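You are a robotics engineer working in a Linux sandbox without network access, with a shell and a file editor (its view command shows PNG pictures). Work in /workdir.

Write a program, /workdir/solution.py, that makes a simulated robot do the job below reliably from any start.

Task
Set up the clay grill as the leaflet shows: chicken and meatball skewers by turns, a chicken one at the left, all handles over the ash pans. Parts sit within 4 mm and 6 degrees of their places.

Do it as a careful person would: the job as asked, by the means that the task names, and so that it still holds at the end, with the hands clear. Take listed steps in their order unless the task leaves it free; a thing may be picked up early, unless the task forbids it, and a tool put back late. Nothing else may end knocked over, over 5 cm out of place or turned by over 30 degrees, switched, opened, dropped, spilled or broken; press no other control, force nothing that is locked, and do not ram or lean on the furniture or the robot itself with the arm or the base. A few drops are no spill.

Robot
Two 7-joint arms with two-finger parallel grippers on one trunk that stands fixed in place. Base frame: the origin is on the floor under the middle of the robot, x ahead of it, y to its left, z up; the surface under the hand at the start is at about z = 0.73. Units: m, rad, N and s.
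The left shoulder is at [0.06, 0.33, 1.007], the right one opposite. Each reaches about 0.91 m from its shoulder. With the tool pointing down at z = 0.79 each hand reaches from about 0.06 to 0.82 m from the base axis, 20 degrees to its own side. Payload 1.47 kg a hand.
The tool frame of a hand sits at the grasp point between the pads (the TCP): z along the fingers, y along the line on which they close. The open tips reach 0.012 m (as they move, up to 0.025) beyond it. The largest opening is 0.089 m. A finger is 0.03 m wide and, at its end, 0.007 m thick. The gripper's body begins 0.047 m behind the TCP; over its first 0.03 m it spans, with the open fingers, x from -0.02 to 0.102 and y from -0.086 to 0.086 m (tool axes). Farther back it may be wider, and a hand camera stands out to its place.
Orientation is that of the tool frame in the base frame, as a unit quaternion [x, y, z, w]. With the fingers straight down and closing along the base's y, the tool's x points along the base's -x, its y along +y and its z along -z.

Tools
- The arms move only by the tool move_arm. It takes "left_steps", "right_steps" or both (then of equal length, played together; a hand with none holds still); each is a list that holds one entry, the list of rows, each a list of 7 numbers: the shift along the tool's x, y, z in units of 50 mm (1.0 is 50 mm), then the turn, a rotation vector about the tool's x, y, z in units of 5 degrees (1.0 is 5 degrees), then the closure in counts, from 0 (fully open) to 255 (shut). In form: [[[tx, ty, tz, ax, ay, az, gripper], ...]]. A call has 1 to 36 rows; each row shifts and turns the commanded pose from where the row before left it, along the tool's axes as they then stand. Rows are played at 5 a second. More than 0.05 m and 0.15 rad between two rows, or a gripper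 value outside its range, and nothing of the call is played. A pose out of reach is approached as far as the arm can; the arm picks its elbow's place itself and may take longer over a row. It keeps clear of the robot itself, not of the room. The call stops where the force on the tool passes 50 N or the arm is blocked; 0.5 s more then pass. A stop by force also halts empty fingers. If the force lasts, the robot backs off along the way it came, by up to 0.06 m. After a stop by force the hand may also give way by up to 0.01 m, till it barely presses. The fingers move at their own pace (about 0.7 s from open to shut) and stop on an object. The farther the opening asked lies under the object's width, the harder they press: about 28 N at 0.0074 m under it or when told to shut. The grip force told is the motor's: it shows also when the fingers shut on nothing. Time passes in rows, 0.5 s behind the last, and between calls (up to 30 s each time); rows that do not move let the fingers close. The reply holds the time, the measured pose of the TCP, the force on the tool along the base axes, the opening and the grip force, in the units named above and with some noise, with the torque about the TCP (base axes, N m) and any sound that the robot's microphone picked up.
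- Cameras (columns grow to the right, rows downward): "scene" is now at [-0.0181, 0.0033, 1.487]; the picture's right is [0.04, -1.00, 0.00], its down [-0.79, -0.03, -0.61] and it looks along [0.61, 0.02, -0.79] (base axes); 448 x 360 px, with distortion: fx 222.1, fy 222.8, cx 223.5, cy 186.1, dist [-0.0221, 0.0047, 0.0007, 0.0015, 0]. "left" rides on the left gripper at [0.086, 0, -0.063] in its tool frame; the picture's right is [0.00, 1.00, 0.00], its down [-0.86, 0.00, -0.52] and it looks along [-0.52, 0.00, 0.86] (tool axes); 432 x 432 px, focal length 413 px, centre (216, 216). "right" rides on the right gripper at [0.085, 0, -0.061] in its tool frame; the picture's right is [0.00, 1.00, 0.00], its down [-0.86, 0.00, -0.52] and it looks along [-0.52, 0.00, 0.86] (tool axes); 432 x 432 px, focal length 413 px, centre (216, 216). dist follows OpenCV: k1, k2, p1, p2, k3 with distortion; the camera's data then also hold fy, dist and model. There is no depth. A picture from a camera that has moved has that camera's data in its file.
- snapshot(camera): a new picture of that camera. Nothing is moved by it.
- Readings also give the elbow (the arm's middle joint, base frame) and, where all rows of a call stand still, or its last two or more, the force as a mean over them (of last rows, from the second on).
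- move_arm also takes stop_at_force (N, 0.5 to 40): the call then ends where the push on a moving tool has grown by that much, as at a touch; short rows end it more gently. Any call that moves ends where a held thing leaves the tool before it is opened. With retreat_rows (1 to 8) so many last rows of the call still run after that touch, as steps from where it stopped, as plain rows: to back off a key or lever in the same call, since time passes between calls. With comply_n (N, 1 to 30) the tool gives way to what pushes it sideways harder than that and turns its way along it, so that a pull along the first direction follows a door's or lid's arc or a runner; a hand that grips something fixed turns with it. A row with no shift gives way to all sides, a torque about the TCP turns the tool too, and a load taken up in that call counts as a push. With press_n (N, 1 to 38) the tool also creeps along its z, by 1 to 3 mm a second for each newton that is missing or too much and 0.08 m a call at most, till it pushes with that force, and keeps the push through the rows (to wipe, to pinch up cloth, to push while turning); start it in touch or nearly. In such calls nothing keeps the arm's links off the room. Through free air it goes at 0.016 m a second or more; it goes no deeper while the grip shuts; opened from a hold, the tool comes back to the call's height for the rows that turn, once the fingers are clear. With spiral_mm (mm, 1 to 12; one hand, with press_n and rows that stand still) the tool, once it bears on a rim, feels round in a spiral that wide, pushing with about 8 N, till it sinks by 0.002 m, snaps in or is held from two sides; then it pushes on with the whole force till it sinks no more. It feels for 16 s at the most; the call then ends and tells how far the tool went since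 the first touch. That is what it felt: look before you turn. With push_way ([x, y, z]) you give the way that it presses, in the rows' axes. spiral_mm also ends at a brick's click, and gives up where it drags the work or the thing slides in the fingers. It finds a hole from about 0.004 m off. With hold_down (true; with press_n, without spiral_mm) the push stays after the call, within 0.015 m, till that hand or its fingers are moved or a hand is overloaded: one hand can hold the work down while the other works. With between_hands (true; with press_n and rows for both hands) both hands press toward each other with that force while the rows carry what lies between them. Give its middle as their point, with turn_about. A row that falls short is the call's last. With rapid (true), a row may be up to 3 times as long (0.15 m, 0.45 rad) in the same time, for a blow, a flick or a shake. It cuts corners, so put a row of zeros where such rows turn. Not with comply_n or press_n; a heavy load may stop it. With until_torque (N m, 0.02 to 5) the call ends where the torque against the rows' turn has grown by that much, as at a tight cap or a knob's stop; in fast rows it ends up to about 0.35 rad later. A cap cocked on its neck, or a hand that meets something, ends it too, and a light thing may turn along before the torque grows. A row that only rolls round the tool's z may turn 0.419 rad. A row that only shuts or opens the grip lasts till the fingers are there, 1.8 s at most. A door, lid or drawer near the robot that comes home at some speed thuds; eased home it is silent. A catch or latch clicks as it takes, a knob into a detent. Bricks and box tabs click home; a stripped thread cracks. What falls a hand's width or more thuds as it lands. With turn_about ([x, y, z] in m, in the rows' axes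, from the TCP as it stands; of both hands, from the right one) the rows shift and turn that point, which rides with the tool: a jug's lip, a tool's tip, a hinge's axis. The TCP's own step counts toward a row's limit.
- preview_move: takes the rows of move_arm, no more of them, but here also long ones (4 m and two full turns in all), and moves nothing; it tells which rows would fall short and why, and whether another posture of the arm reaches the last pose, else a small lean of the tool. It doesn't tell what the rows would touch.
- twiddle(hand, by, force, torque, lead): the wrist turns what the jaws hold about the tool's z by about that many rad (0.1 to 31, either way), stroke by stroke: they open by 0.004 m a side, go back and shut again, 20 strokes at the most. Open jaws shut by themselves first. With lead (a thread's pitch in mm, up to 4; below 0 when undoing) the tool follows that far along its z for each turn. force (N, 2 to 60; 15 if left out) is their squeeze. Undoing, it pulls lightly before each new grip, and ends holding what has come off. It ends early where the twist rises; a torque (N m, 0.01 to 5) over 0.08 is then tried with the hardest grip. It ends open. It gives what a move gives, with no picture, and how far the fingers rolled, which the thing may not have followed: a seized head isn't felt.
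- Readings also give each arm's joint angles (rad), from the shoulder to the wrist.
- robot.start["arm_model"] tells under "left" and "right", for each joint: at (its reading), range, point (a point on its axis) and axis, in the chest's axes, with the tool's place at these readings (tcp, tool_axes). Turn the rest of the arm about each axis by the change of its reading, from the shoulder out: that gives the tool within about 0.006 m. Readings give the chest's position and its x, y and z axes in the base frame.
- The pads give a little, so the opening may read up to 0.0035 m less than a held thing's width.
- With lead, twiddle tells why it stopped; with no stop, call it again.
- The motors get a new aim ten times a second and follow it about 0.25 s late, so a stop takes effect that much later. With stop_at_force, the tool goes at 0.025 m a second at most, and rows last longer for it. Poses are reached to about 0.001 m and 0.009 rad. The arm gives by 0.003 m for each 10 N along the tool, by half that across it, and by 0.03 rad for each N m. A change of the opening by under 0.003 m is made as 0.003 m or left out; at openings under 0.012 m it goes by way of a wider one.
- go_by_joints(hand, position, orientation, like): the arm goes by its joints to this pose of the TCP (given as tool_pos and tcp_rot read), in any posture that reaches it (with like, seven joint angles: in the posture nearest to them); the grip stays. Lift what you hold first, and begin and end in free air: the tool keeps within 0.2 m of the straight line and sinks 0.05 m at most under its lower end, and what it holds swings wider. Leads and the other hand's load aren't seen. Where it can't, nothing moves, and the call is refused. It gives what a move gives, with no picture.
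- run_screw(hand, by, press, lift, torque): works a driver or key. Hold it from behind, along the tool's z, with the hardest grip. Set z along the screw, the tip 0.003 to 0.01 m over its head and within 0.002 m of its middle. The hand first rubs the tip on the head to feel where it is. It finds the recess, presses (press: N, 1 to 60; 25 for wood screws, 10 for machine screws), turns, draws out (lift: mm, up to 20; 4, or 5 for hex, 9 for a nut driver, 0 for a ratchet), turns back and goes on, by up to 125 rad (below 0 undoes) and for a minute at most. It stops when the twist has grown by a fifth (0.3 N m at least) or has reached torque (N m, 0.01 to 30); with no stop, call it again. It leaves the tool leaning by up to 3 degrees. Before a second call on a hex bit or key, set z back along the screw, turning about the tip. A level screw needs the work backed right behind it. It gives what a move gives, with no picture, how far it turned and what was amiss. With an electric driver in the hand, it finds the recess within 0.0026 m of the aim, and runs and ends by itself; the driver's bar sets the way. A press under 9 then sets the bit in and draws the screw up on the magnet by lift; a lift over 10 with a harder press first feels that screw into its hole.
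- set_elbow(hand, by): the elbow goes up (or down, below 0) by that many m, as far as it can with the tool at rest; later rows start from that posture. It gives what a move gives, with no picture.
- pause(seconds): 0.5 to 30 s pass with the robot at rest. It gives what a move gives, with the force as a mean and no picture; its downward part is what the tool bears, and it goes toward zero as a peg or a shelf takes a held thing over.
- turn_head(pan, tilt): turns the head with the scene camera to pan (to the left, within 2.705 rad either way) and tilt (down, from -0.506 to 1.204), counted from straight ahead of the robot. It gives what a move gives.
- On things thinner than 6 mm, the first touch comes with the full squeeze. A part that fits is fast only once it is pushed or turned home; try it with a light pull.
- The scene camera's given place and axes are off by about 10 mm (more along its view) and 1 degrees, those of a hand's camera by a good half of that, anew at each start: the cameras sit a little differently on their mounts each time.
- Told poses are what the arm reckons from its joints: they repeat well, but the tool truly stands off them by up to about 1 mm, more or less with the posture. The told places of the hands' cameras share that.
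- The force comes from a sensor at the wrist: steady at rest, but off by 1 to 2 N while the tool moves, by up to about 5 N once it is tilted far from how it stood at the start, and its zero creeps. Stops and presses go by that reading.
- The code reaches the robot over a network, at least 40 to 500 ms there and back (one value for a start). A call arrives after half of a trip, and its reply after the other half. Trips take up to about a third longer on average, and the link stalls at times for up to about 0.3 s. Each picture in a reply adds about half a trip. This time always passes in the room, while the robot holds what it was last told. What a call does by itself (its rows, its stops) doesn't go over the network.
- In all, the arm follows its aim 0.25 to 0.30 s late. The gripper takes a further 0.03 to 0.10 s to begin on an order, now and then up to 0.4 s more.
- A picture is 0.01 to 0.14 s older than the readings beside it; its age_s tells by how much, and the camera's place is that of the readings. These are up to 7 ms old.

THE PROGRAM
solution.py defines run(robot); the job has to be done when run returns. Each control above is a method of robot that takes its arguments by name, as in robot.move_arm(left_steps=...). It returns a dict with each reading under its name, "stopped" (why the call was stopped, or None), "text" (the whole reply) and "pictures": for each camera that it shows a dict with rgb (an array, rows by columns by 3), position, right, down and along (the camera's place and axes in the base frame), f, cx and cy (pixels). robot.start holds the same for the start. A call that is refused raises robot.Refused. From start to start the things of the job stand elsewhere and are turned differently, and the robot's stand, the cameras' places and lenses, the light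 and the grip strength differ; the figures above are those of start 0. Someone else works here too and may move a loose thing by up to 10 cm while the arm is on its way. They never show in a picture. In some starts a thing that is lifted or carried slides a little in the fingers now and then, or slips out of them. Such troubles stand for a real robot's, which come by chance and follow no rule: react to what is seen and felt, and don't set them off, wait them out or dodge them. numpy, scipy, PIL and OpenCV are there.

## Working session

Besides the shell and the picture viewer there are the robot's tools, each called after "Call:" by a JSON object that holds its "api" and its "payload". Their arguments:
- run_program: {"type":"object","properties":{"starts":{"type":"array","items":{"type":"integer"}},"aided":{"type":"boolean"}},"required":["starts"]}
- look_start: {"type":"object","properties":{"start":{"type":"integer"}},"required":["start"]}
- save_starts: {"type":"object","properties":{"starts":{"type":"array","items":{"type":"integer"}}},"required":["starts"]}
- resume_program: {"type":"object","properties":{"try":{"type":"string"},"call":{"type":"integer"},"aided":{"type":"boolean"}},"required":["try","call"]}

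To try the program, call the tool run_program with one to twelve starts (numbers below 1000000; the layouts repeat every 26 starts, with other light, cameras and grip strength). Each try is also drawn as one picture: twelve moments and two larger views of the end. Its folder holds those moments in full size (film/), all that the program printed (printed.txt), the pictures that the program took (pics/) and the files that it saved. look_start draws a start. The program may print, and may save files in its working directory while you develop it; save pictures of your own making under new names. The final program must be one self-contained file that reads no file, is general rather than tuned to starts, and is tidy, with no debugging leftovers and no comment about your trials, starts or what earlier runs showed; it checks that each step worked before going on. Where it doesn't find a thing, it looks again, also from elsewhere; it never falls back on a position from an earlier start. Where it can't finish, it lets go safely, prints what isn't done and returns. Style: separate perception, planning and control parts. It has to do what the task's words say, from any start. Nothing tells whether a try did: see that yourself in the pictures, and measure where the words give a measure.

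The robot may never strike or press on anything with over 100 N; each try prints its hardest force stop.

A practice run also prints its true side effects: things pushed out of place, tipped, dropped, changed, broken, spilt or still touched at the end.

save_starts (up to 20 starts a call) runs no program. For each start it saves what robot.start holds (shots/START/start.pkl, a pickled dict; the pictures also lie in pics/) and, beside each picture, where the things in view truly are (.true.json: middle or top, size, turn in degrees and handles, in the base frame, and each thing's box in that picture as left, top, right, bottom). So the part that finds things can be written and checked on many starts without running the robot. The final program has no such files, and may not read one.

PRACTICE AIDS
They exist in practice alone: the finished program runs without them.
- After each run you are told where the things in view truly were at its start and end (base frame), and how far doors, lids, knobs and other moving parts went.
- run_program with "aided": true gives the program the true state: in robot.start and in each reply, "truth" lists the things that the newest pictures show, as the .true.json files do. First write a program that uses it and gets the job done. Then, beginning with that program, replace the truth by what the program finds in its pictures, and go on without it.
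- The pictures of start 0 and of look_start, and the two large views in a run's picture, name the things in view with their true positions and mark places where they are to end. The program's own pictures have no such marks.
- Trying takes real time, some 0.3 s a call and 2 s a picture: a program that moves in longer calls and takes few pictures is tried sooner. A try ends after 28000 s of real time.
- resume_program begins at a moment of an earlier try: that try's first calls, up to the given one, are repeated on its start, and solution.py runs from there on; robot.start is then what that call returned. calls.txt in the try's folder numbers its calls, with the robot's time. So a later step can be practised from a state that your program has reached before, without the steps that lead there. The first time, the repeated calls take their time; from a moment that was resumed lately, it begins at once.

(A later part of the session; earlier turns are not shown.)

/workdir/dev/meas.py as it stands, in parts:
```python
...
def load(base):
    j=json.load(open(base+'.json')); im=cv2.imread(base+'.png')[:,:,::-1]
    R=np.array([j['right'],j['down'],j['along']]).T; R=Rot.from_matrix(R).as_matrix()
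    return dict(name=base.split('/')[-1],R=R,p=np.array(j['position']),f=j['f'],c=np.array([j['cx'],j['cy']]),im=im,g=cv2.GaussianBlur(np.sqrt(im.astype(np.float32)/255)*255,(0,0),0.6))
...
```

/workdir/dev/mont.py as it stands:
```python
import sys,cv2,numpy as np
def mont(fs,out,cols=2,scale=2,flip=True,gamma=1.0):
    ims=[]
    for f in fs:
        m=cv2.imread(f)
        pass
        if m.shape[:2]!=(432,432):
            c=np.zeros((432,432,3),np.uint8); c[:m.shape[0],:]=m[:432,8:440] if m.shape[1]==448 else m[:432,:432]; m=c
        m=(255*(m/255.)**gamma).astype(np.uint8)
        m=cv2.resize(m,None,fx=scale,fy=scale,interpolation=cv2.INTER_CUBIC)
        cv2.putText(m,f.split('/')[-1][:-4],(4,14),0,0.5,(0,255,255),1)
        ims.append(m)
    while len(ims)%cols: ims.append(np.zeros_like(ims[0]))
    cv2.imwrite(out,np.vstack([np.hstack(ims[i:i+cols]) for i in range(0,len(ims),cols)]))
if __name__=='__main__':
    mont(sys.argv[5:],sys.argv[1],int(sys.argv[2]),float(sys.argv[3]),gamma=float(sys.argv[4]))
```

```bash
cd /workdir && cat dev/meas.py && cat solution.py | tail -80
```

```text
"""Parametric edge fitting for measuring part dimensions."""
import numpy as np, cv2, json
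from scipy.spatial.transform import Rotation as Rot
from scipy.spatial import ConvexHull
from scipy.ndimage import map_coordinates
from scipy.optimize import least_squares
np.set_printoptions(precision=4,suppress=True,linewidth=200)
def load(base):
    j=json.load(open(base+'.json')); im=cv2.imread(base+'.png')[:,:,::-1]
    R=np.array([j['right'],j['down'],j['along']]).T; R=Rot.from_matrix(R).as_matrix()
    return dict(name=base.split('/')[-1],R=R,p=np.array(j['position']),f=j['f'],c=np.array([j['cx'],j['cy']]),im=im,g=cv2.GaussianBlur(np.sqrt(im.astype(np.float32)/255)*255,(0,0),0.6))
def cam(v,cal):
    R=v['R']@Rot.from_rotvec(np.array(cal[:3])*1e-3).as_matrix(); p=v['p']+v['R']@(np.array(cal[3:6])*1e-3)
    return R,p,v['f']*(1+cal[6]*1e-3)
def proj(v,cal,P):
    R,p,f=cam(v,cal); q=(P-p)@R
    n=q[:,:2]/q[:,2:]
    if len(cal)>7: n=n*(1+cal[7]*1e-3*(n**2).sum(1,keepdims=True))
    return n*f+v['c']
def box(x0,x1,y0,y1,z0,z1): return np.array([[x,y,z] for x in (x0,x1) for y in (y0,y1) for z in (z0,z1)],float)
def loop(pts): return [(pts[i],pts[(i+1)%len(pts)]) for i in range(len(pts))]
def path(pts): return [(pts[i],pts[i+1]) for i in range(len(pts)-1)]
def rect(x0,x1,y0,y1,z): return loop([(x0,y0,z),(x1,y0,z),(x1,y1,z),(x0,y1,z)])
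def boxedges(x0,x1,y0,y1,z0,z1,bottom=True):
    return rect(x0,x1,y0,y1,z1)+(rect(x0,x1,y0,y1,z0) if bottom else [])+[((x,y,z0),(x,y,z1)) for x in (x0,x1) for y in (y0,y1)]
def occluded(P,eye,solids,eps=0.25):
    occ=np.zeros(len(P),bool)
    for s in solids:
        eq=ConvexHull(s).equations; n,d=eq[:,:3],eq[:,3]+eps
        a=P@n.T+d; b=(eye-P)@n.T
        with np.errstate(divide='ignore',invalid='ignore'): t=-a/b
        t0=np.where(b<0,t,-np.inf).max(1).clip(0); t1=np.where(b>0,t,np.inf).min(1).clip(None,1)
        occ|=t0<t1
    return occ
def world(d,P): return (P@Rot.from_euler('z',d['yaw'],degrees=True).as_matrix().T+[d['X'],d['Y'],d['Z']])*1e-3
def fingermask(uv):
    u=np.minimum(uv[:,0],432-uv[:,0]); return (u<72)&(uv[:,1]>300)
def fit(model,d,free,views,cal,calfree=(),ranges=(6,4,3,2,2,1.5),spacing=3.0,minstr=1.5,prior=None,out=None,verbose=True):
    d=dict(d); cal=np.array(cal,float); d0=dict(d)
    E,S=model(d); E=np.array(E,float)
    idx=[];ts=[]
    for i,e in enumerate(E):
        L=np.linalg.norm(e[1]-e[0]); n=max(1,int((L-2)/spacing))
        for k in range(n): idx.append(i); ts.append((1+(L-2)*(k+.5)/n)/L)
    idx=np.array(idx);ts=np.array(ts)[:,None]
    def pts(d):
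        E=np.array(model(d)[0],float); return E[idx,0]*(1-ts)+E[idx,1]*ts,E[idx,1]-E[idx,0]
    for rg in ranges:
        P,T=pts(d); S=model(d)[1]; W=world(d,P); W2=world(d,P+T/np.linalg.norm(T,axis=1,keepdims=True)); obs=[]
        for v in views:
            eye=(cam(v,cal)[1]*1e3-[d['X'],d['Y'],d['Z']])@Rot.from_euler('z',d['yaw'],degrees=True).as_matrix()
            uv=proj(v,cal,W); t=proj(v,cal,W2)-uv; t/=np.linalg.norm(t,axis=1,keepdims=True); n=t[:,::-1]*[1,-1]
            vis=~occluded(P,eye,S)&(uv>6).all(1)&(uv<426).all(1)&~fingermask(uv)
            s=np.arange(-rg-1,rg+1.01,0.25)
            q=uv[:,None,None]+s[None,:,None,None]*n[:,None,None]+np.arange(-1.5,2)[None,None,:,None]*t[:,None,None]-PIX
            pr=np.stack([map_coordinates(v['g'][:,:,c],[q[...,1],q[...,0]],order=1,mode='nearest').mean(2) for c in range(3)],-1)
            g=np.linalg.norm(pr[:,4:]-pr[:,:-4],axis=2); ss=s[2:-2]
            k=(g*np.exp(-0.5*(ss/rg)**2))[:,2:-2].argmax(1)+2; r=np.arange(len(k))
            for _ in range(3): k=np.clip(k+np.sign(g[r,np.minimum(k+1,g.shape[1]-1)]-g[r,k]).clip(0).astype(int)-np.sign(g[r,k-1]-g[r,k]).clip(0).astype(int),2,g.shape[1]-3)
            a,b,c=g[r,k-2],g[r,k],g[r,k+2]; off=ss[k]+0.5*0.5*(a-c)/np.minimum(a-2*b+c,-1e-6)
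            ok=vis&(b>minstr)&(b>=a)&(b>=c)
            obs.append((ok,uv+off[:,None]*n,n,np.minimum(1,b/8)**.5,vis))
        def res(x):
            dd=dict(d); dd.update(zip(free,x)); c=cal.copy(); c[list(calfree)]=x[len(free):]
            W=world(dd,pts(dd)[0])
            return np.concatenate([((proj(v,c,W[o[0]])-o[1][o[0]])*o[2][o[0]]).sum(1)*o[3][o[0]] for v,o in zip(views,obs)]+[[(dd[k]-d0[k])*0.05 for k in free]]+[c[list(calfree)]*0.02])
        sol=least_squares(res,[d[k] for k in free]+list(cal[list(calfree)]),loss='cauchy',f_scale=max(0.3,rg/5),diff_step=None,x_scale=1.0,max_nfev=15)
        d.update(zip(free,sol.x)); cal[list(calfree)]=sol.x[len(free):]
    if verbose:
        print('n',len(sol.fun),'med',np.median(np.abs(sol.fun)).round(3),{k:round(float(d[k]),2) for k in free},cal.round(2))
    if out:
        ims=[]
        W=world(d,pts(d)[0])
        for v,o in zip(views,obs):
            m=cv2.resize((255*(v['im'][:,:,::-1]/255.)**0.7).astype(np.uint8),None,fx=2,fy=2,interpolation=cv2.INTER_CUBIC)
            uv=proj(v,cal,W)
            for i in np.where(o[4])[0]:
                e=abs(((uv[i]-o[1][i])*o[2][i]).sum()); col=(0,255,0) if o[0][i] and e<.6 else (0,0,255)
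                cv2.circle(m,tuple(np.round(((uv[i]-PIX+.5)*2-.5)*16).astype(int)),20,col,-1,cv2.LINE_AA,4)
            ims.append(m[::-1,::-1])
        ims=[ims[i] for i in out[1]]
        cv2.imwrite(out[0],np.hstack(ims))
    return d,cal
PIX=0.5
def ray(v,cal,uv,flip=True,scale=1):
    uv=np.array(uv,float)/scale
    if flip: uv=432-uv
    R,p,f=cam(v,cal); return p,R@np.r_[(uv-v['c'])/f,1]
def tri(obs):
    A=np.zeros((3,3));b=np.zeros(3)
    for p,r in obs:
        r=r/np.linalg.norm(r); M=np.eye(3)-np.outer(r,r); A+=M;b+=M@p
    return np.linalg.solve(A,b)
def local(d,W): return (W*1e3-[d['X'],d['Y'],d['Z']])@Rot.from_euler('z',d['yaw'],degrees=True).as_matrix()
def onz(d,pr,z):
    p,r=pr; return local(d,p+r*((z+d['Z'])*1e-3-p[2])/r[2])
def onx(d,pr,x,ax=0):
    p,r=pr; a=local(d,p); b=local(d,p+r)-a; return a+b*(x-a[ax])/b[ax]
import numpy as np, os, sys, time, json, cv2
from scipy.spatial.transform import Rotation as Rot
np.set_printoptions(precision=4,suppress=True,linewidth=200)
FLIP = np.diag([1., -1, -1])
def Rz(a): return Rot.from_euler('z', a, degrees=True).as_matrix()
def Ry(a): return Rot.from_euler('y', a, degrees=True).as_matrix()
def Rx(a): return Rot.from_euler('x', a, degrees=True).as_matrix()
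def O(yaw=0, tilt=0, roll=0): return Rz(yaw) @ Ry(-tilt) @ FLIP @ Rz(roll)
class Arm:
    def __init__(s, robot, side, st):
        s.robot, s.side, s.st = robot, side, st
        s.grip = 0
    @property
    def p(s): return np.array(s.st['r'][s.side + '_tool_pos'])
    @property
    def R(s): return Rot.from_quat(s.st['r'][s.side + '_tcp_rot']).as_matrix()
    def rows(s, p, R, step=0.045, turn=0.13, grip=None):
        p0, R0 = s.p, s.R
        rv = Rot.from_matrix(R0.T @ R).as_rotvec()
        n = int(max(1, np.ceil(np.linalg.norm(np.array(p) - p0) / step), np.ceil(np.linalg.norm(rv) / turn)))
        out = []
        Rc = R0
        if grip is not None: s.grip = grip
        for i in range(n):
            d = Rc.T @ (np.array(p) - p0) / n
            out.append([*(d / 0.05), *(np.degrees(rv / n) / 5), s.grip])
            Rc = Rc @ Rot.from_rotvec(rv / n).as_matrix()
        return [[float(x) for x in r] for r in out]
    def raw(s, rows, **kw):
        s.st['r'] = s.robot.move_arm(**{s.side + '_steps': [rows]}, **kw); return s.st['r']
    def go(s, p, R=None, step=0.045, grip=None, quiet=False, **kw):
        R = s.R if R is None else R
        rows = s.rows(p, R, step=step, grip=grip)
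        for i in range(0, len(rows), 36): s.raw(rows[i:i + 36], **kw)
        r = s.st['r']
        if not quiet: print(s.side[0], np.round(p, 3), 'err', ((s.p - p)*1e3).round(1), (Rot.from_matrix(s.R @ R.T).as_rotvec()*1e3).round(0), r['stopped'], r['time'], r[s.side+'_joint angles'])
        return r
    def flip(s):
        sg = -1 if s.side == 'left' else 1
        s.raw([[0,0,0,0,0,sg*36/8,0]]*8)
    def snap(s, name):
        r = s.robot.snapshot(camera=s.side)
        pic = r['pictures'][s.side]
        cv2.imwrite(f'v_{name}.png', pic['rgb'][:, :, ::-1])
        json.dump({k: (np.array(v).tolist()) for k, v in pic.items() if k != 'rgb'} | {'truth': r.get('truth'), 'tool': [s.p.tolist(), s.R.tolist()], 'other': {k: v for k, v in s.st['r'].items() if 'tool_pos' in k or 'tcp_rot' in k or 'width' in k}}, open(f'v_{name}.json', 'w'))
        Rc = np.array([pic['right'], pic['down'], pic['along']]).T
        print('  mount', name, (s.R.T @ (pic['position'] - s.p) * 1e3).round(1), s.R.T @ pic['along'])
        return r
    def shot(s, name, target, dist, yaw, tilt, roll=0):
        R = O(yaw, tilt, roll)
        p = np.array(target) - dist * R @ np.array([-0.517, 0, 0.856]) - R @ np.array([0.086, 0, -0.063])
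        s.go([p[0], p[1], s.p[2]] if p[2] < s.p[2] else [s.p[0], s.p[1], p[2]], R, quiet=True)
        s.go(p, R)
        s.st['r'] = s.robot.pause(seconds=0.5)
        s.snap(name)
def look(A, name, target, dist, yaw, lean, radial=True):
    sh = np.array([0.06, 0.33 if A.side == 'left' else -0.33, 1.007])
    az = np.degrees(np.arctan2(target[1] - sh[1], target[0] - sh[0])) if radial else 0
    R = Rz(az) @ Ry(-lean) @ Rz(yaw - az) @ FLIP
    p = np.array(target) - dist * R @ np.array([-0.517, 0, 0.856]) - R @ np.array([0.086, 0, -0.063])
    A.go(p, R); A.snap(name)
def run(robot):
    t0 = time.time()
    st = {'r': robot.start}
    L, Rr = Arm(robot, 'left', st), Arm(robot, 'right', st)
    def park(A):
        s = 1 if A.side == 'left' else -1
        st['r'] = robot.go_by_joints(hand=A.side, position=[0.38, s * 0.42, 1.04], orientation=[1, 0, 0, 0], like=[0.2, -0.4, -0.4, 2.2, -0.15, 1.3, -0.25])
        print('park', st['r']['time'], st['r'][A.side + '_joint angles'], st['r']['stopped'])
    park(L); park(Rr)
    G = np.array([t['centre'] for t in robot.start['truth'] if t['name'] == 'clay grill'][0]); G[2] = 0.83
    for A, pts in ((L, [(0.52, 0.45), (0.80, 0.45), (0.79, 0.16), (0.50, 0.14)]), (Rr, [(0.50, -0.36), (0.80, -0.36), (0.79, -0.09), (0.50, -0.08)])):
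        for i, (x, y) in enumerate(pts): look(A, f'{A.side}_s{i}', [x, y, 0.73], 0.42, 0, 31.15, False)
        look(A, f'{A.side}_c0', G, 0.30, 0, 40, False)
        look(A, f'{A.side}_c1', G, 0.24, 80, 15)
        look(A, f'{A.side}_c2', G, 0.24, 0, 12)
        look(A, f'{A.side}_c3', G, 0.24, -80, 15)
        A.go(A.p + [-0.05, 0, 0.03], O(0, 10))
        park(A)
    print('wall', time.time() - t0)
```

```bash
cd /workdir && ls start0 start0/pics runs/006_start0 runs/005_start0 runs/004_start0 && python3 -c "
import json
j=json.load(open('runs/006_start0/v_left_s0.json'));print(j)
j=json.load(open('shots/0/'+__import__('os').listdir('shots/0')[0])) if 0 else 0
" ; ls shots/0 shots/0/pics; cat dev/m2.py dev/m3.py
```

```text
runs/004_start0:
calls.txt
film
film.png
pics
printed.txt
solution.py
v_chick_30.json
v_chick_30.png
v_chick_top.json
v_chick_top.png
v_coal.json
v_coal.png
v_g_30.json
v_g_30.png
v_g_30L.json
v_g_30L.png
v_g_front.json
v_g_front.png
v_g_frontL.json
v_g_frontL.png
v_g_side.json
v_g_side.png
v_g_side2.json
v_g_side2.png
v_g_top.json
v_g_top.png
v_g_topL.json
v_g_topL.png
v_g_topR.json
v_g_topR.png
v_grate_30.json
v_grate_30.png
v_grate_side.json
v_grate_side.png
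v_grate_top.json
v_grate_top.png
v_meat_side.json
v_meat_side.png
v_meat_top.json
v_meat_top.png
v_pan_30.json
v_pan_30.png
v_pan_side.json
v_pan_side.png
v_pan_top.json
v_pan_top.png
v_rail_30.json
v_rail_30.png
v_rail_close.json
v_rail_close.png
v_rail_top.json
v_rail_top.png

runs/005_start0:
calls.txt
film
film.png
pics
printed.txt
solution.py
v_behind.json
v_behind.png
v_chick_down.json
v_chick_down.png
v_chick_side.json
v_chick_side.png
v_far_right.json
v_far_right.png
v_grill_down.json
v_grill_down.png
v_grip_52.json
v_grip_52.png
v_grip_open.json
v_grip_open.png
v_grip_shut.json
v_grip_shut.png
v_grip_side.json
v_grip_side.png
v_leaf.json
v_leaf.png
v_meat_down.json
v_meat_down.png
v_rail_end.json
v_rail_end.png

runs/006_start0:
calls.txt
film
film.png
pics
printed.txt
solution.py
v_left_c0.json
v_left_c0.png
v_left_c1.json
v_left_c1.png
v_left_c2.json
v_left_c2.png
v_left_c3.json
v_left_c3.png
v_left_s0.json
v_left_s0.png
v_left_s1.json
v_left_s1.png
v_left_s2.json
v_left_s2.png
v_left_s3.json
v_left_s3.png
v_right_c0.json
v_right_c0.png
v_right_c1.json
v_right_c1.png
v_right_c2.json
v_right_c2.png
v_right_c3.json
v_right_c3.png
v_right_s0.json
v_right_s0.png
v_right_s1.json
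v_right_s1.png
v_right_s2.json
v_right_s2.png
v_right_s3.json
v_right_s3.png

start0:
pics

start0/pics:
000_left.json
000_left.png
000_right.json
000_right.png
000_scene.json
000_scene.png
{'position': [0.52, 0.4497, 1.1503], 'right': [0.0022, -1.0, -0.0018], 'down': [-1.0, -0.0022, -0.001], 'along': [0.001, 0.0018, -1.0], 'f': 412.9, 'cx': 216.0, 'cy': 216.0, 'age_s': 0.021, 'truth': [{'name': 'clay grill', 'centre': [0.624, 0.066, 0.787], 'size': [0.302, 0.152, 0.115], 'yaw': -92.0, 'tilt': 0, 'foot_top_z': [0.73, 0.845]}, {'name': 'ash pan', 'centre': [0.572, 0.506, 0.742], 'size': [0.09, 0.151, 0.025], 'yaw': -111.0, 'tilt': 0, 'foot_top_z': [0.73, 0.755]}, {'name': 'fire grate', 'centre': [0.763, 0.502, 0.74], 'size': [0.119, 0.103, 0.02], 'yaw': -96.0, 'tilt': 0, 'foot_top_z': [0.73, 0.75]}, {'name': 'charcoal stick', 'centre': [0.754, 0.285, 0.744], 'size': [0.033, 0.052, 0.029], 'yaw': -94.0, 'tilt': 0, 'foot_top_z': [0.73, 0.759]}, {'name': 'charcoal stick', 'centre': [0.782, 0.4, 0.744], 'size': [0.033, 0.052, 0.029], 'yaw': -93.0, 'tilt': 0, 'foot_top_z': [0.73, 0.759]}, {'name': 'skewer rail', 'centre': [0.419, 0.172, 0.741], 'size': [0.28, 0.012, 0.022], 'yaw': -107.0, 'tilt': 0, 'foot_top_z': [0.73, 0.752]}, {'name': 'ash pan', 'centre': [0.568, -0.422, 0.742], 'size': [0.09, 0.151, 0.025], 'yaw': -95.0, 'tilt': 0, 'foot_top_z': [0.73, 0.755]}, {'name': 'fire grate', 'centre': [0.786, -0.372, 0.74], 'size': [0.119, 0.103, 0.02], 'yaw': -77.0, 'tilt': 0, 'foot_top_z': [0.73, 0.75]}, {'name': 'charcoal stick', 'centre': [0.754, -0.199, 0.744], 'size': [0.033, 0.052, 0.029], 'yaw': -63.0, 'tilt': 0, 'foot_top_z': [0.73, 0.759]}, {'name': 'charcoal stick', 'centre': [0.888, -0.212, 0.744], 'size': [0.033, 0.052, 0.029], 'yaw': -105.0, 'tilt': 0, 'foot_top_z':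 [0.73, 0.759]}, {'name': 'skewer rail', 'centre': [0.478, -0.121, 0.741], 'size': [0.28, 0.012, 0.022], 'yaw': -91.0, 'tilt': 0, 'foot_top_z': [0.73, 0.752]}, {'name': 'chicken skewer', 'centre': [0.614, 0.376, 0.748], 'size': [0.024, 0.168, 0.02], 'yaw': -90.0, 'tilt': 0, 'foot_top_z': [0.738, 0.758]}, {'name': 'meatball skewer', 'centre': [0.605, -0.152, 0.748], 'size': [0.024, 0.168, 0.02], 'yaw': -85.0, 'tilt': 0, 'foot_top_z': [0.738, 0.758]}, {'name': 'chicken skewer', 'centre': [0.614, 0.322, 0.748], 'size': [0.024, 0.168, 0.02], 'yaw': -90.0, 'tilt': 0, 'foot_top_z': [0.738, 0.758]}, {'name': 'meatball skewer', 'centre': [0.61, -0.205, 0.748], 'size': [0.024, 0.168, 0.02], 'yaw': -85.0, 'tilt': 0, 'foot_top_z': [0.738, 0.758]}, {'name': 'chicken skewer', 'centre': [0.614, 0.268, 0.748], 'size': [0.024, 0.168, 0.02], 'yaw': -90.0, 'tilt': 0, 'foot_top_z': [0.738, 0.758]}], 'tool': [[0.4788, 0.4502, 1.0517], [[0.856234124704512, 0.0019275536082082162, 0.5165843669998019], [0.0019275536082082162, -0.9999979983866998, 0.0005364323644857756], [0.5165843669998019, 0.0005364323644857756, -0.8562361263178122]]], 'other': {'left_tool_pos': [0.4788, 0.4502, 1.0517], 'left_tcp_rot': [0.963, 0.001, 0.268, 0.0], 'left_gripper_width': 0.0888, 'right_tool_pos': [0.38, -0.4203, 1.0404], 'right_tcp_rot': [1.0, 0.001, 0.0, -0.001], 'right_gripper_width': 0.0888}}
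shots/0:
pics
start.pkl

shots/0/pics:
000_left.json
000_left.png
000_left.true.json
000_right.json
000_right.png
000_right.true.json
000_scene.json
000_scene.png
000_scene.true.json
from meas import *
import pickle
R='../runs/004_start0/v_'
V={n:load(R+n) for n in 'g_top g_30 g_topL g_30L g_side g_side2 g_front g_frontL rail_close rail_30 rail_top pan_30 pan_top pan_side coal grate_30 grate_top grate_side chick_30 chick_top'.split()}
def grill(d):
    g=type('o',(),d)
    a,b,h,ia,ib=g.a,g.b,g.h,g.ia,g.ib
    E=rect(-a,a,-b,b,h)
    E+=loop([(ia,g.pb,h),(g.pa,g.pb,h),(g.pa,ib,h),(-g.pa,ib,h),(-g.pa,g.pb,h),(-ia,g.pb,h),(-ia,-g.pb,h),(-g.pa,-g.pb,h),(-g.pa,-ib,h),(g.pa,-ib,h),(g.pa,-g.pb,h),(ia,-g.pb,h)])
    S=[box(-a,-ia,-b,b,10,h),box(ia,a,-b,b,10,h),box(-a,a,-g.dv,g.dv,10,g.dh),box(-a,a,-g.l0,g.l0,10,g.lh)]
    for s in(-1,1):
        E+=[((-ia,s*g.dv,g.dh),(ia,s*g.dv,g.dh)),((-ia,s*g.l0,g.lh),(ia,s*g.l0,g.lh)),((-ia,s*g.l1,g.lh),(ia,s*g.l1,g.lh))]
        E+=loop([(-a,s*g.s0,g.sz0),(-a,s*g.s1,g.sz0),(-a,s*g.s1,g.sz1),(-a,s*g.s0,g.sz1)])
        E+=[((t*g.pa,s*ib,g.pz),(t*ia,s*ib,g.pz)) for t in(-1,1)]
        E+=[((-a-1,s*g.cy,28),(-a-1,s*g.cy,g.cz)),((-a-1,s*g.cy,0),(-a-1,s*151,0)),((-a-1,s*g.cy,g.cz),(-a-1,s*151,g.cz))]
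        S+=[box(-g.pa,g.pa,s*ib,s*b,10,h),box(-a,a,s*g.pb,s*b,10,h),box(-a,a,s*ib,s*b,10,g.pz),box(-a,a,s*g.l1,s*b,10,g.lh)]
    E+=loop([(-a-.3,-g.ny,g.nz0),(-a-.3,g.ny,g.nz0),(-a-.3,g.ny,g.nz1),(-a-.3,-g.ny,g.nz1)])+[((-a-1,-130,g.bz),(-a-1,130,g.bz))]
    return E,S
d=dict(X=624.4,Y=65.8,Z=730,yaw=-2.3,a=75,b=150,h=115,ia=53,ib=128,pa=37,pb=142,pz=105,dv=5,dh=74,l0=25,l1=107,lh=60,s0=25,s1=107,sz0=35,sz1=56,cy=132,cz=103,ny=44,nz0=75,nz1=101,bz=25)
vs=[V[k] for k in 'g_top g_30 g_topL g_30L g_side g_side2 g_front g_frontL rail_close rail_30'.split()]
cal=[0,-.3,-3.7,3,1.3,1,0,0]
d,cal=fit(grill,d,[k for k in d if k not in('Z',)],vs,cal,range(8),ranges=(5,4,3,2,2,1.5),out=('../tmp/a.png',[3,7]))
pickle.dump((d,cal),open('cal0.pkl','wb'))
P=lambda n,u,v,s=1.4: ray(V[n],cal,(u%605,v%605),scale=s)
pan=dict(X=572,Y=506,Z=730,yaw=-21)
print('pan')
for nm,a,b in [('flange top R',(413,458),(746,363)),('flange top L',(206,455),(790,210)),('rim far R',(388,230),(1133,365)),('rim far L',(237,229),(1077,228)),('nose R',(387,222),(1148,362)),('nose L',(241,220),(1092,236)),('knob R',(327,517),(708,293)),('knob L',(292,517),(714,270)),('rim near R',(400,452),(766,365))]:
    print(nm,local(pan,tri([P('pan_top',*a),P('pan_side',*b)])))
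gr=dict(X=763,Y=502,Z=730,yaw=-6)
for nm,a,b in [('plate nR',(516,1051),(1384,1100)),('plate fR',(456,829),(1741,1026)),('plate fL',(167,825),(1601,818)),('ribR near top',(388,1003),(1391,957)),('ribR far top',(369,811),(1671,913)),('ribL near top',(249,1000),(1384,879))]:
    print(nm,local(gr,tri([P('grate_30',*a),P('grate_side',*b)])))
rl=dict(X=419,Y=172,Z=730,yaw=-17)
for u,v in [(1278,302),(1292,275),(1355,275),(1368,302),(1395,302),(1408,276),(1512,276),(1524,302),(1550,302),(1564,277),(1285,336)]: print(u,v,onx(rl,P('rail_close',u,v),-6))
sk=dict(X=614,Y=322,Z=730,yaw=0)
for u,v in [(1507,1113),(1543,1113),(1508,1018),(1542,1018),(1517,1016),(1531,1016),(1517,935),(1517,770),(1526,770)]: print(u,v,onz(sk,P('chick_30',u,v),20))
for u,v in [(1232,1132),(1350,790),(1690,790)]: print(u,v,onz(sk,P('chick_30',u,v),8))
from meas import *
import pickle
R='../runs/004_start0/v_'
V={n:load(R+n) for n in 'g_top g_30 g_topL g_30L g_side g_side2 g_front g_frontL rail_close rail_30 rail_top pan_30 pan_top pan_side coal grate_30 grate_top grate_side chick_30 chick_top'.split()}
cal=[-.2,-.2,-4.2,3,1.2,1,0]
def pan(d):
    g=type('o',(),d)
    E=boxedges(g.f0,g.f1,-g.fw,g.fw,0,g.fh,False)+boxedges(g.k0,g.f0,-g.kw,g.kw,g.kz0,g.kz1,False)
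    E+=rect(g.i0,g.i1,-g.iw,g.iw,g.h)+path([(g.f1,g.w,g.h),(g.n0,g.w,g.h),(g.n0,-g.w,g.h),(g.f1,-g.w,g.h)])
    E+=path([(g.n0,g.w,g.h),(g.n1,g.nw,g.nz),(g.n1,-g.nw,g.nz),(g.n0,-g.w,g.h)])+[((g.f1,s*g.w,g.b),(g.n0,s*g.w,g.b)) for s in(-1,1)]
    E+=rect(g.i0,g.i1,-g.iw,g.iw,g.iz)
    S=[box(g.f0,g.f1,-g.fw,g.fw,0,g.fh),box(g.k0,g.f0,-g.kw,g.kw,g.kz0,g.kz1),box(g.f1,g.n0,g.iw,g.w,0,g.h),box(g.f1,g.n0,-g.w,-g.iw,0,g.h),box(g.i1,g.n0,-g.w,g.w,0,g.h),box(g.f1,g.n0,-g.w,g.w,0,g.iz)]
    return E,S
d=dict(X=572,Y=506,Z=730,yaw=-21,f0=-51.5,f1=-48.5,fw=45,fh=25,k0=-75,kw=7.5,kz0=4,kz1=21,i0=-46,i1=66,iw=37,h=18.5,w=40,n0=69,n1=75.5,nw=38,nz=16,b=0,iz=3)
vs=[V[k] for k in 'pan_top pan_side pan_30'.split()]
d,_=fit(pan,d,['X','Y','yaw'],vs,cal,ranges=(3,2))
d,_=fit(pan,d,[k for k in d if k not in('Z','X')],vs,cal,ranges=(3,2,2,1.5),spacing=2,out=('../tmp/b.png',[0,1]))
def grate(d):
    g=type('o',(),d)
    E=boxedges(-g.a,g.a,-g.b,g.b,g.z0,g.h); S=[box(-g.a,g.a,-g.b,g.b,0,g.h)]
    for s in(-1,1):
        E+=boxedges(-g.ra,g.ra,s*g.r0,s*g.r1,g.h,g.rh,False); S+=[box(-g.ra,g.ra,s*g.r0,s*g.r1,0,g.rh)]
        for c in (g.c0,g.c1,g.c2): E+=rect(-g.sa,g.sa,s*c-g.sw,s*c+g.sw,g.h)
    return E,S
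d=dict(X=763,Y=502,Z=730,yaw=-6,a=51.5,b=59.5,z0=0,h=6,ra=44,r0=17.5,r1=22.5,rh=20,c0=8,c1=28,c2=48,sa=40,sw=3)
vs=[V[k] for k in 'grate_30 grate_top grate_side pan_top'.split()]
d,_=fit(grate,d,['X','Y','yaw'],vs,cal,ranges=(4,3,2))
d,_=fit(grate,d,[k for k in d if k not in('Z',)],vs,cal,ranges=(3,3,2,2,1.5),spacing=2,out=('../tmp/c.png',[0,2]))
def rail(d):
    g=type('o',(),d); E=[];S=[box(-g.w,g.w,-g.l,g.l,0,g.n)]
    cs=[(i-2.5)*g.p for i in range(6)]
    lo=[-g.l]+[c+g.nb for c in cs]; hi=[c-g.nb for c in cs]+[g.l]; lt=[-g.lt]+[c+g.nt for c in cs]; ht=[c-g.nt for c in cs]+[g.lt]
    for a,b,c,e in zip(lo,hi,lt,ht):
        E+=rect(-g.w,g.w,c,e,g.h)+[((-g.w,a,g.n),(g.w,a,g.n)),((-g.w,b,g.n),(g.w,b,g.n))]+[((s*g.w,a,g.n),(s*g.w,c,g.h)) for s in(-1,1)]+[((s*g.w,b,g.n),(s*g.w,e,g.h)) for s in(-1,1)]
        S+=[np.array([(s*g.w,y,z) for s in(-1,1) for y,z in((a,g.n),(b,g.n),(c,g.h),(e,g.h))])]
    E+=[((s*g.w,c-g.nb,g.n),(s*g.w,c+g.nb,g.n)) for c in cs for s in(-1,1)]+[((s*g.w,t*g.l,g.n),(s*g.w,t*g.l,4)) for t in(-1,1) for s in(-1,1)]
    return E,S
d=dict(X=419,Y=172,Z=730,yaw=-17,w=6,l=140,lt=135,n=14,h=22,p=44,nb=3.6,nt=7.5)
vs=[V[k] for k in 'rail_close rail_30 rail_top g_front'.split()]
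d,_=fit(rail,d,['X','Y','yaw'],vs,cal,ranges=(4,3,2))
d,_=fit(rail,d,[k for k in d if k not in('Z',)],vs,cal,ranges=(3,3,2,2,1.5),spacing=2)
def coal(d):
    g=type('o',(),d)
    H=[(g.r,g.h/2),(g.t,g.h),(-g.t,g.h),(-g.r,g.h/2),(-g.t,0),(g.t,0)]
    E=[((-g.l,y,z),(g.l,y,z)) for y,z in H]+sum([loop([(s*g.l,y,z) for y,z in H]) for s in(-1,1)],[])
    return E,[np.array([(s*g.l,y,z) for y,z in H for s in(-1,1)])]
d=dict(X=782,Y=400,Z=730,yaw=-3,l=26,r=16.5,t=8.25,h=28.6)
vs=[V[k] for k in 'coal chick_30 g_side grate_30 grate_top pan_top'.split()]
d,_=fit(coal,d,['X','Y','yaw'],vs,cal,ranges=(4,3,2))
d,_=fit(coal,d,[k for k in d if k not in('Z',)],vs,cal,ranges=(3,3,2,2,1.5),spacing=2)
def sk(d):
    g=type('o',(),d)
    E=boxedges(g.x0,g.x1,-g.w,g.w,g.z0,g.z1)+[((a,s*g.s,g.sz),(b,s*g.s,g.sz)) for s in(-1,1) for a,b in((g.x1,-25),(62,g.x2))]+[((g.x2,-g.s,g.sz),(g.x2,g.s,g.sz))]
    return E,[box(g.x0,g.x1,-g.w,g.w,g.z0,g.z1),box(-20,55,-10,10,9,27)]
d=dict(X=614,Y=376,Z=730,yaw=0,x0=-84,x1=-54,w=5,z0=15.5,z1=20,s=2,sz=20,x2=84)
vs=[V[k] for k in 'chick_30 g_side pan_top pan_30 chick_top'.split()]
d,_=fit(sk,d,['X','Y','yaw'],vs,cal,ranges=(4,3,2),spacing=1.5)
d,_=fit(sk,d,[k for k in d if k not in('Z','X')],vs,cal,ranges=(3,2,2,1.5),spacing=1.5)
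```

View /workdir/start0/pics/000_scene.png

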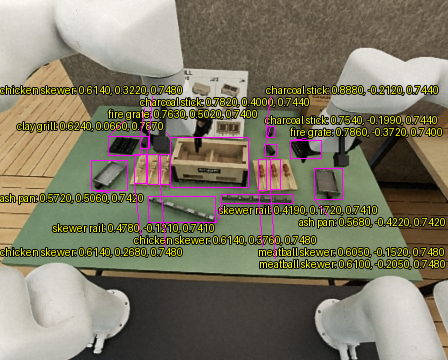

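```bash
cd /workdir && python3 dev/mont.py tmp/a.png 4 1.0 0.8 runs/006_start0/v_left_s*.png runs/006_start0/v_right_s*.png runs/006_start0/v_left_c*.png
```

```text
(no output)
```

View /workdir/tmp/a.png

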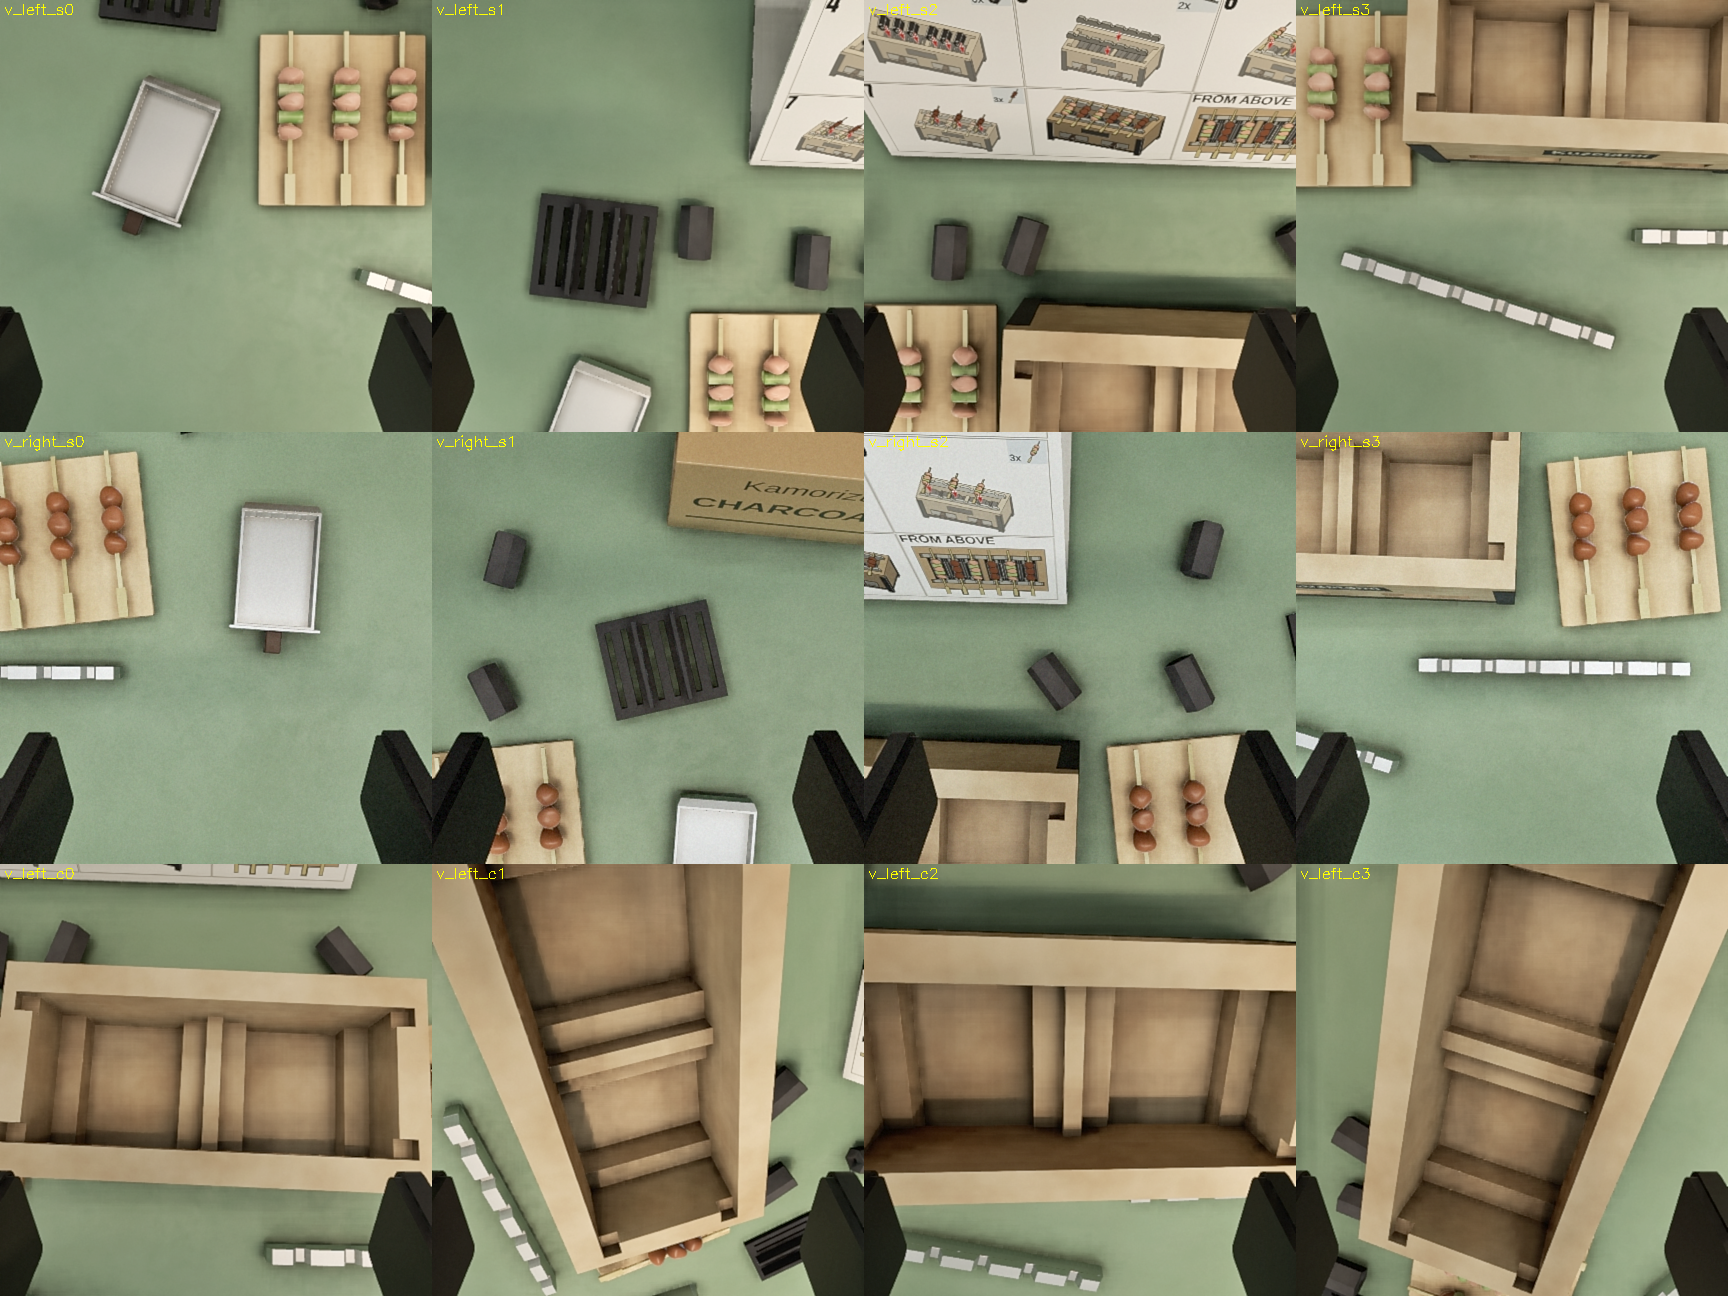

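```bash
cd /workdir && python3 dev/mont.py tmp/a.png 2 2.0 1.0 runs/005_start0/v_leaf.png runs/005_start0/v_behind.png runs/006_start0/v_left_s2.png runs/006_start0/v_right_s2.png; python3 -c "
import pickle
s=pickle.load(open('shots/0/start.pkl','rb'));print(s.keys());print(s['arm_model']); print(s['text'][:3000])"
```

```text
dict_keys(['stopped', 'text', 'time', 'left_tool_pos', 'left_tcp_rot', 'left_ft_force', 'left_moment', 'left_gripper_width', 'left_grasp_force', 'left_joint angles', 'left_elbow', 'right_tool_pos', 'right_tcp_rot', 'right_ft_force', 'right_moment', 'right_gripper_width', 'right_grasp_force', 'right_joint angles', 'right_elbow', 'chest position', 'chest axes', 'head pan, tilt', 'pictures', 'arm_model'])
{'left': {'at': [0.91298, -0.33964, -0.25499, 1.9443, -0.0843, 1.52681, -2.46528], 'range': [[-3.05433, 3.05433], [-2.02458, 2.05949], [-3.05433, 3.05433], [-0.05236, 3.15905], [-3.05433, 3.05433], [-1.65806, 3.10669], [-3.05433, 3.05433]], 'point': [[0.06, 0.33, 0.0], [0.06, 0.33, 0.0], [0.0003, 0.4072, 0.2763], [0.0401, 0.3774, 0.2932], [0.3138, 0.1664, 0.3553], [0.3138, 0.1664, 0.3553], [0.3731, 0.1189, 0.2584]], 'axis': [[0.0, 0.0, -1.0], [0.7913, 0.6114, 0.0], [0.2037, -0.2636, -0.9429], [0.6204, 0.7798, -0.084], [-0.7795, 0.6249, 0.0438], [0.6255, 0.7802, 0.0002], [-0.0003, 0.0, 1.0]], 'slides': [False, False, False, False, False, False, False], 'tcp': [0.3731, 0.1189, 0.1086], 'tool_axes': [[-1.0, -0.0005, -0.0003], [-0.0005, 1.0, 0.0], [0.0003, 0.0, -1.0]]}, 'right': {'at': [1.49034, -0.72012, -1.02398, 2.16386, -0.60528, 1.43449, -2.448], 'range': [[-3.05433, 3.05433], [-2.02458, 2.05949], [-3.05433, 3.05433], [-0.05236, 3.15905], [-3.05433, 3.05433], [-1.65806, 3.10669], [-3.05433, 3.05433]], 'point': [[0.06, -0.33, 0.0], [0.06, -0.33, 0.0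], [0.0445, -0.5226, 0.2203], [0.0908, -0.5058, 0.2383], [0.3865, -0.3171, 0.2549], [0.3865, -0.3171, 0.2549], [0.445, -0.2685, 0.1579]], 'axis': [[0.0, 0.0, 1.0], [-0.9968, 0.0804, 0.0], [-0.053, -0.6573, 0.7517], [-0.4667, 0.6818, 0.5633], [0.7617, 0.6336, -0.1358], [-0.6395, 0.7688, -0.0005], [0.0004, -0.0003, -1.0]], 'slides': [False, False, False, False, False, False, False], 'tcp': [0.445, -0.2686, 0.0081], 'tool_axes': [[-1.0, -0.0002, -0.0004], [-0.0002, 1.0, -0.0003], [0.0004, -0.0003, -1.0]]}}
time: 0.0
left_tool_pos: [0.3731, 0.1189, 1.1157]
left_tcp_rot: [-0.001, 1.0, 0.0, 0.0]
left_ft_force: [0.0, 0.0, 0.0]
left_moment: [0.0, 0.0, 0.0]
left_gripper_width: 0.0888
left_grasp_force: 0.0
left_joint angles: [0.913, -0.34, -0.255, 1.944, -0.084, 1.527, -2.466]
left_elbow: [0.04, 0.377, 1.3]
right_tool_pos: [0.4452, -0.2685, 1.0153]
right_tcp_rot: [0.0, 1.0, 0.0, 0.0]
right_ft_force: [0.0, 0.0, 0.0]
right_moment: [0.0, 0.0, 0.0]
right_gripper_width: 0.0888
right_grasp_force: 0.1
right_joint angles: [1.491, -0.721, -1.025, 2.164, -0.606, 1.435, -2.449]
right_elbow: [0.091, -0.506, 1.245]
chest position: [-0.0002, -0.0002, 1.007]
chest axes: [[1.0, 0.0004, 0.0], [-0.0004, 1.0, 0.0], [0.0, 0.0, 1.0]]
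head pan, tilt: [0.04, 0.915]
```

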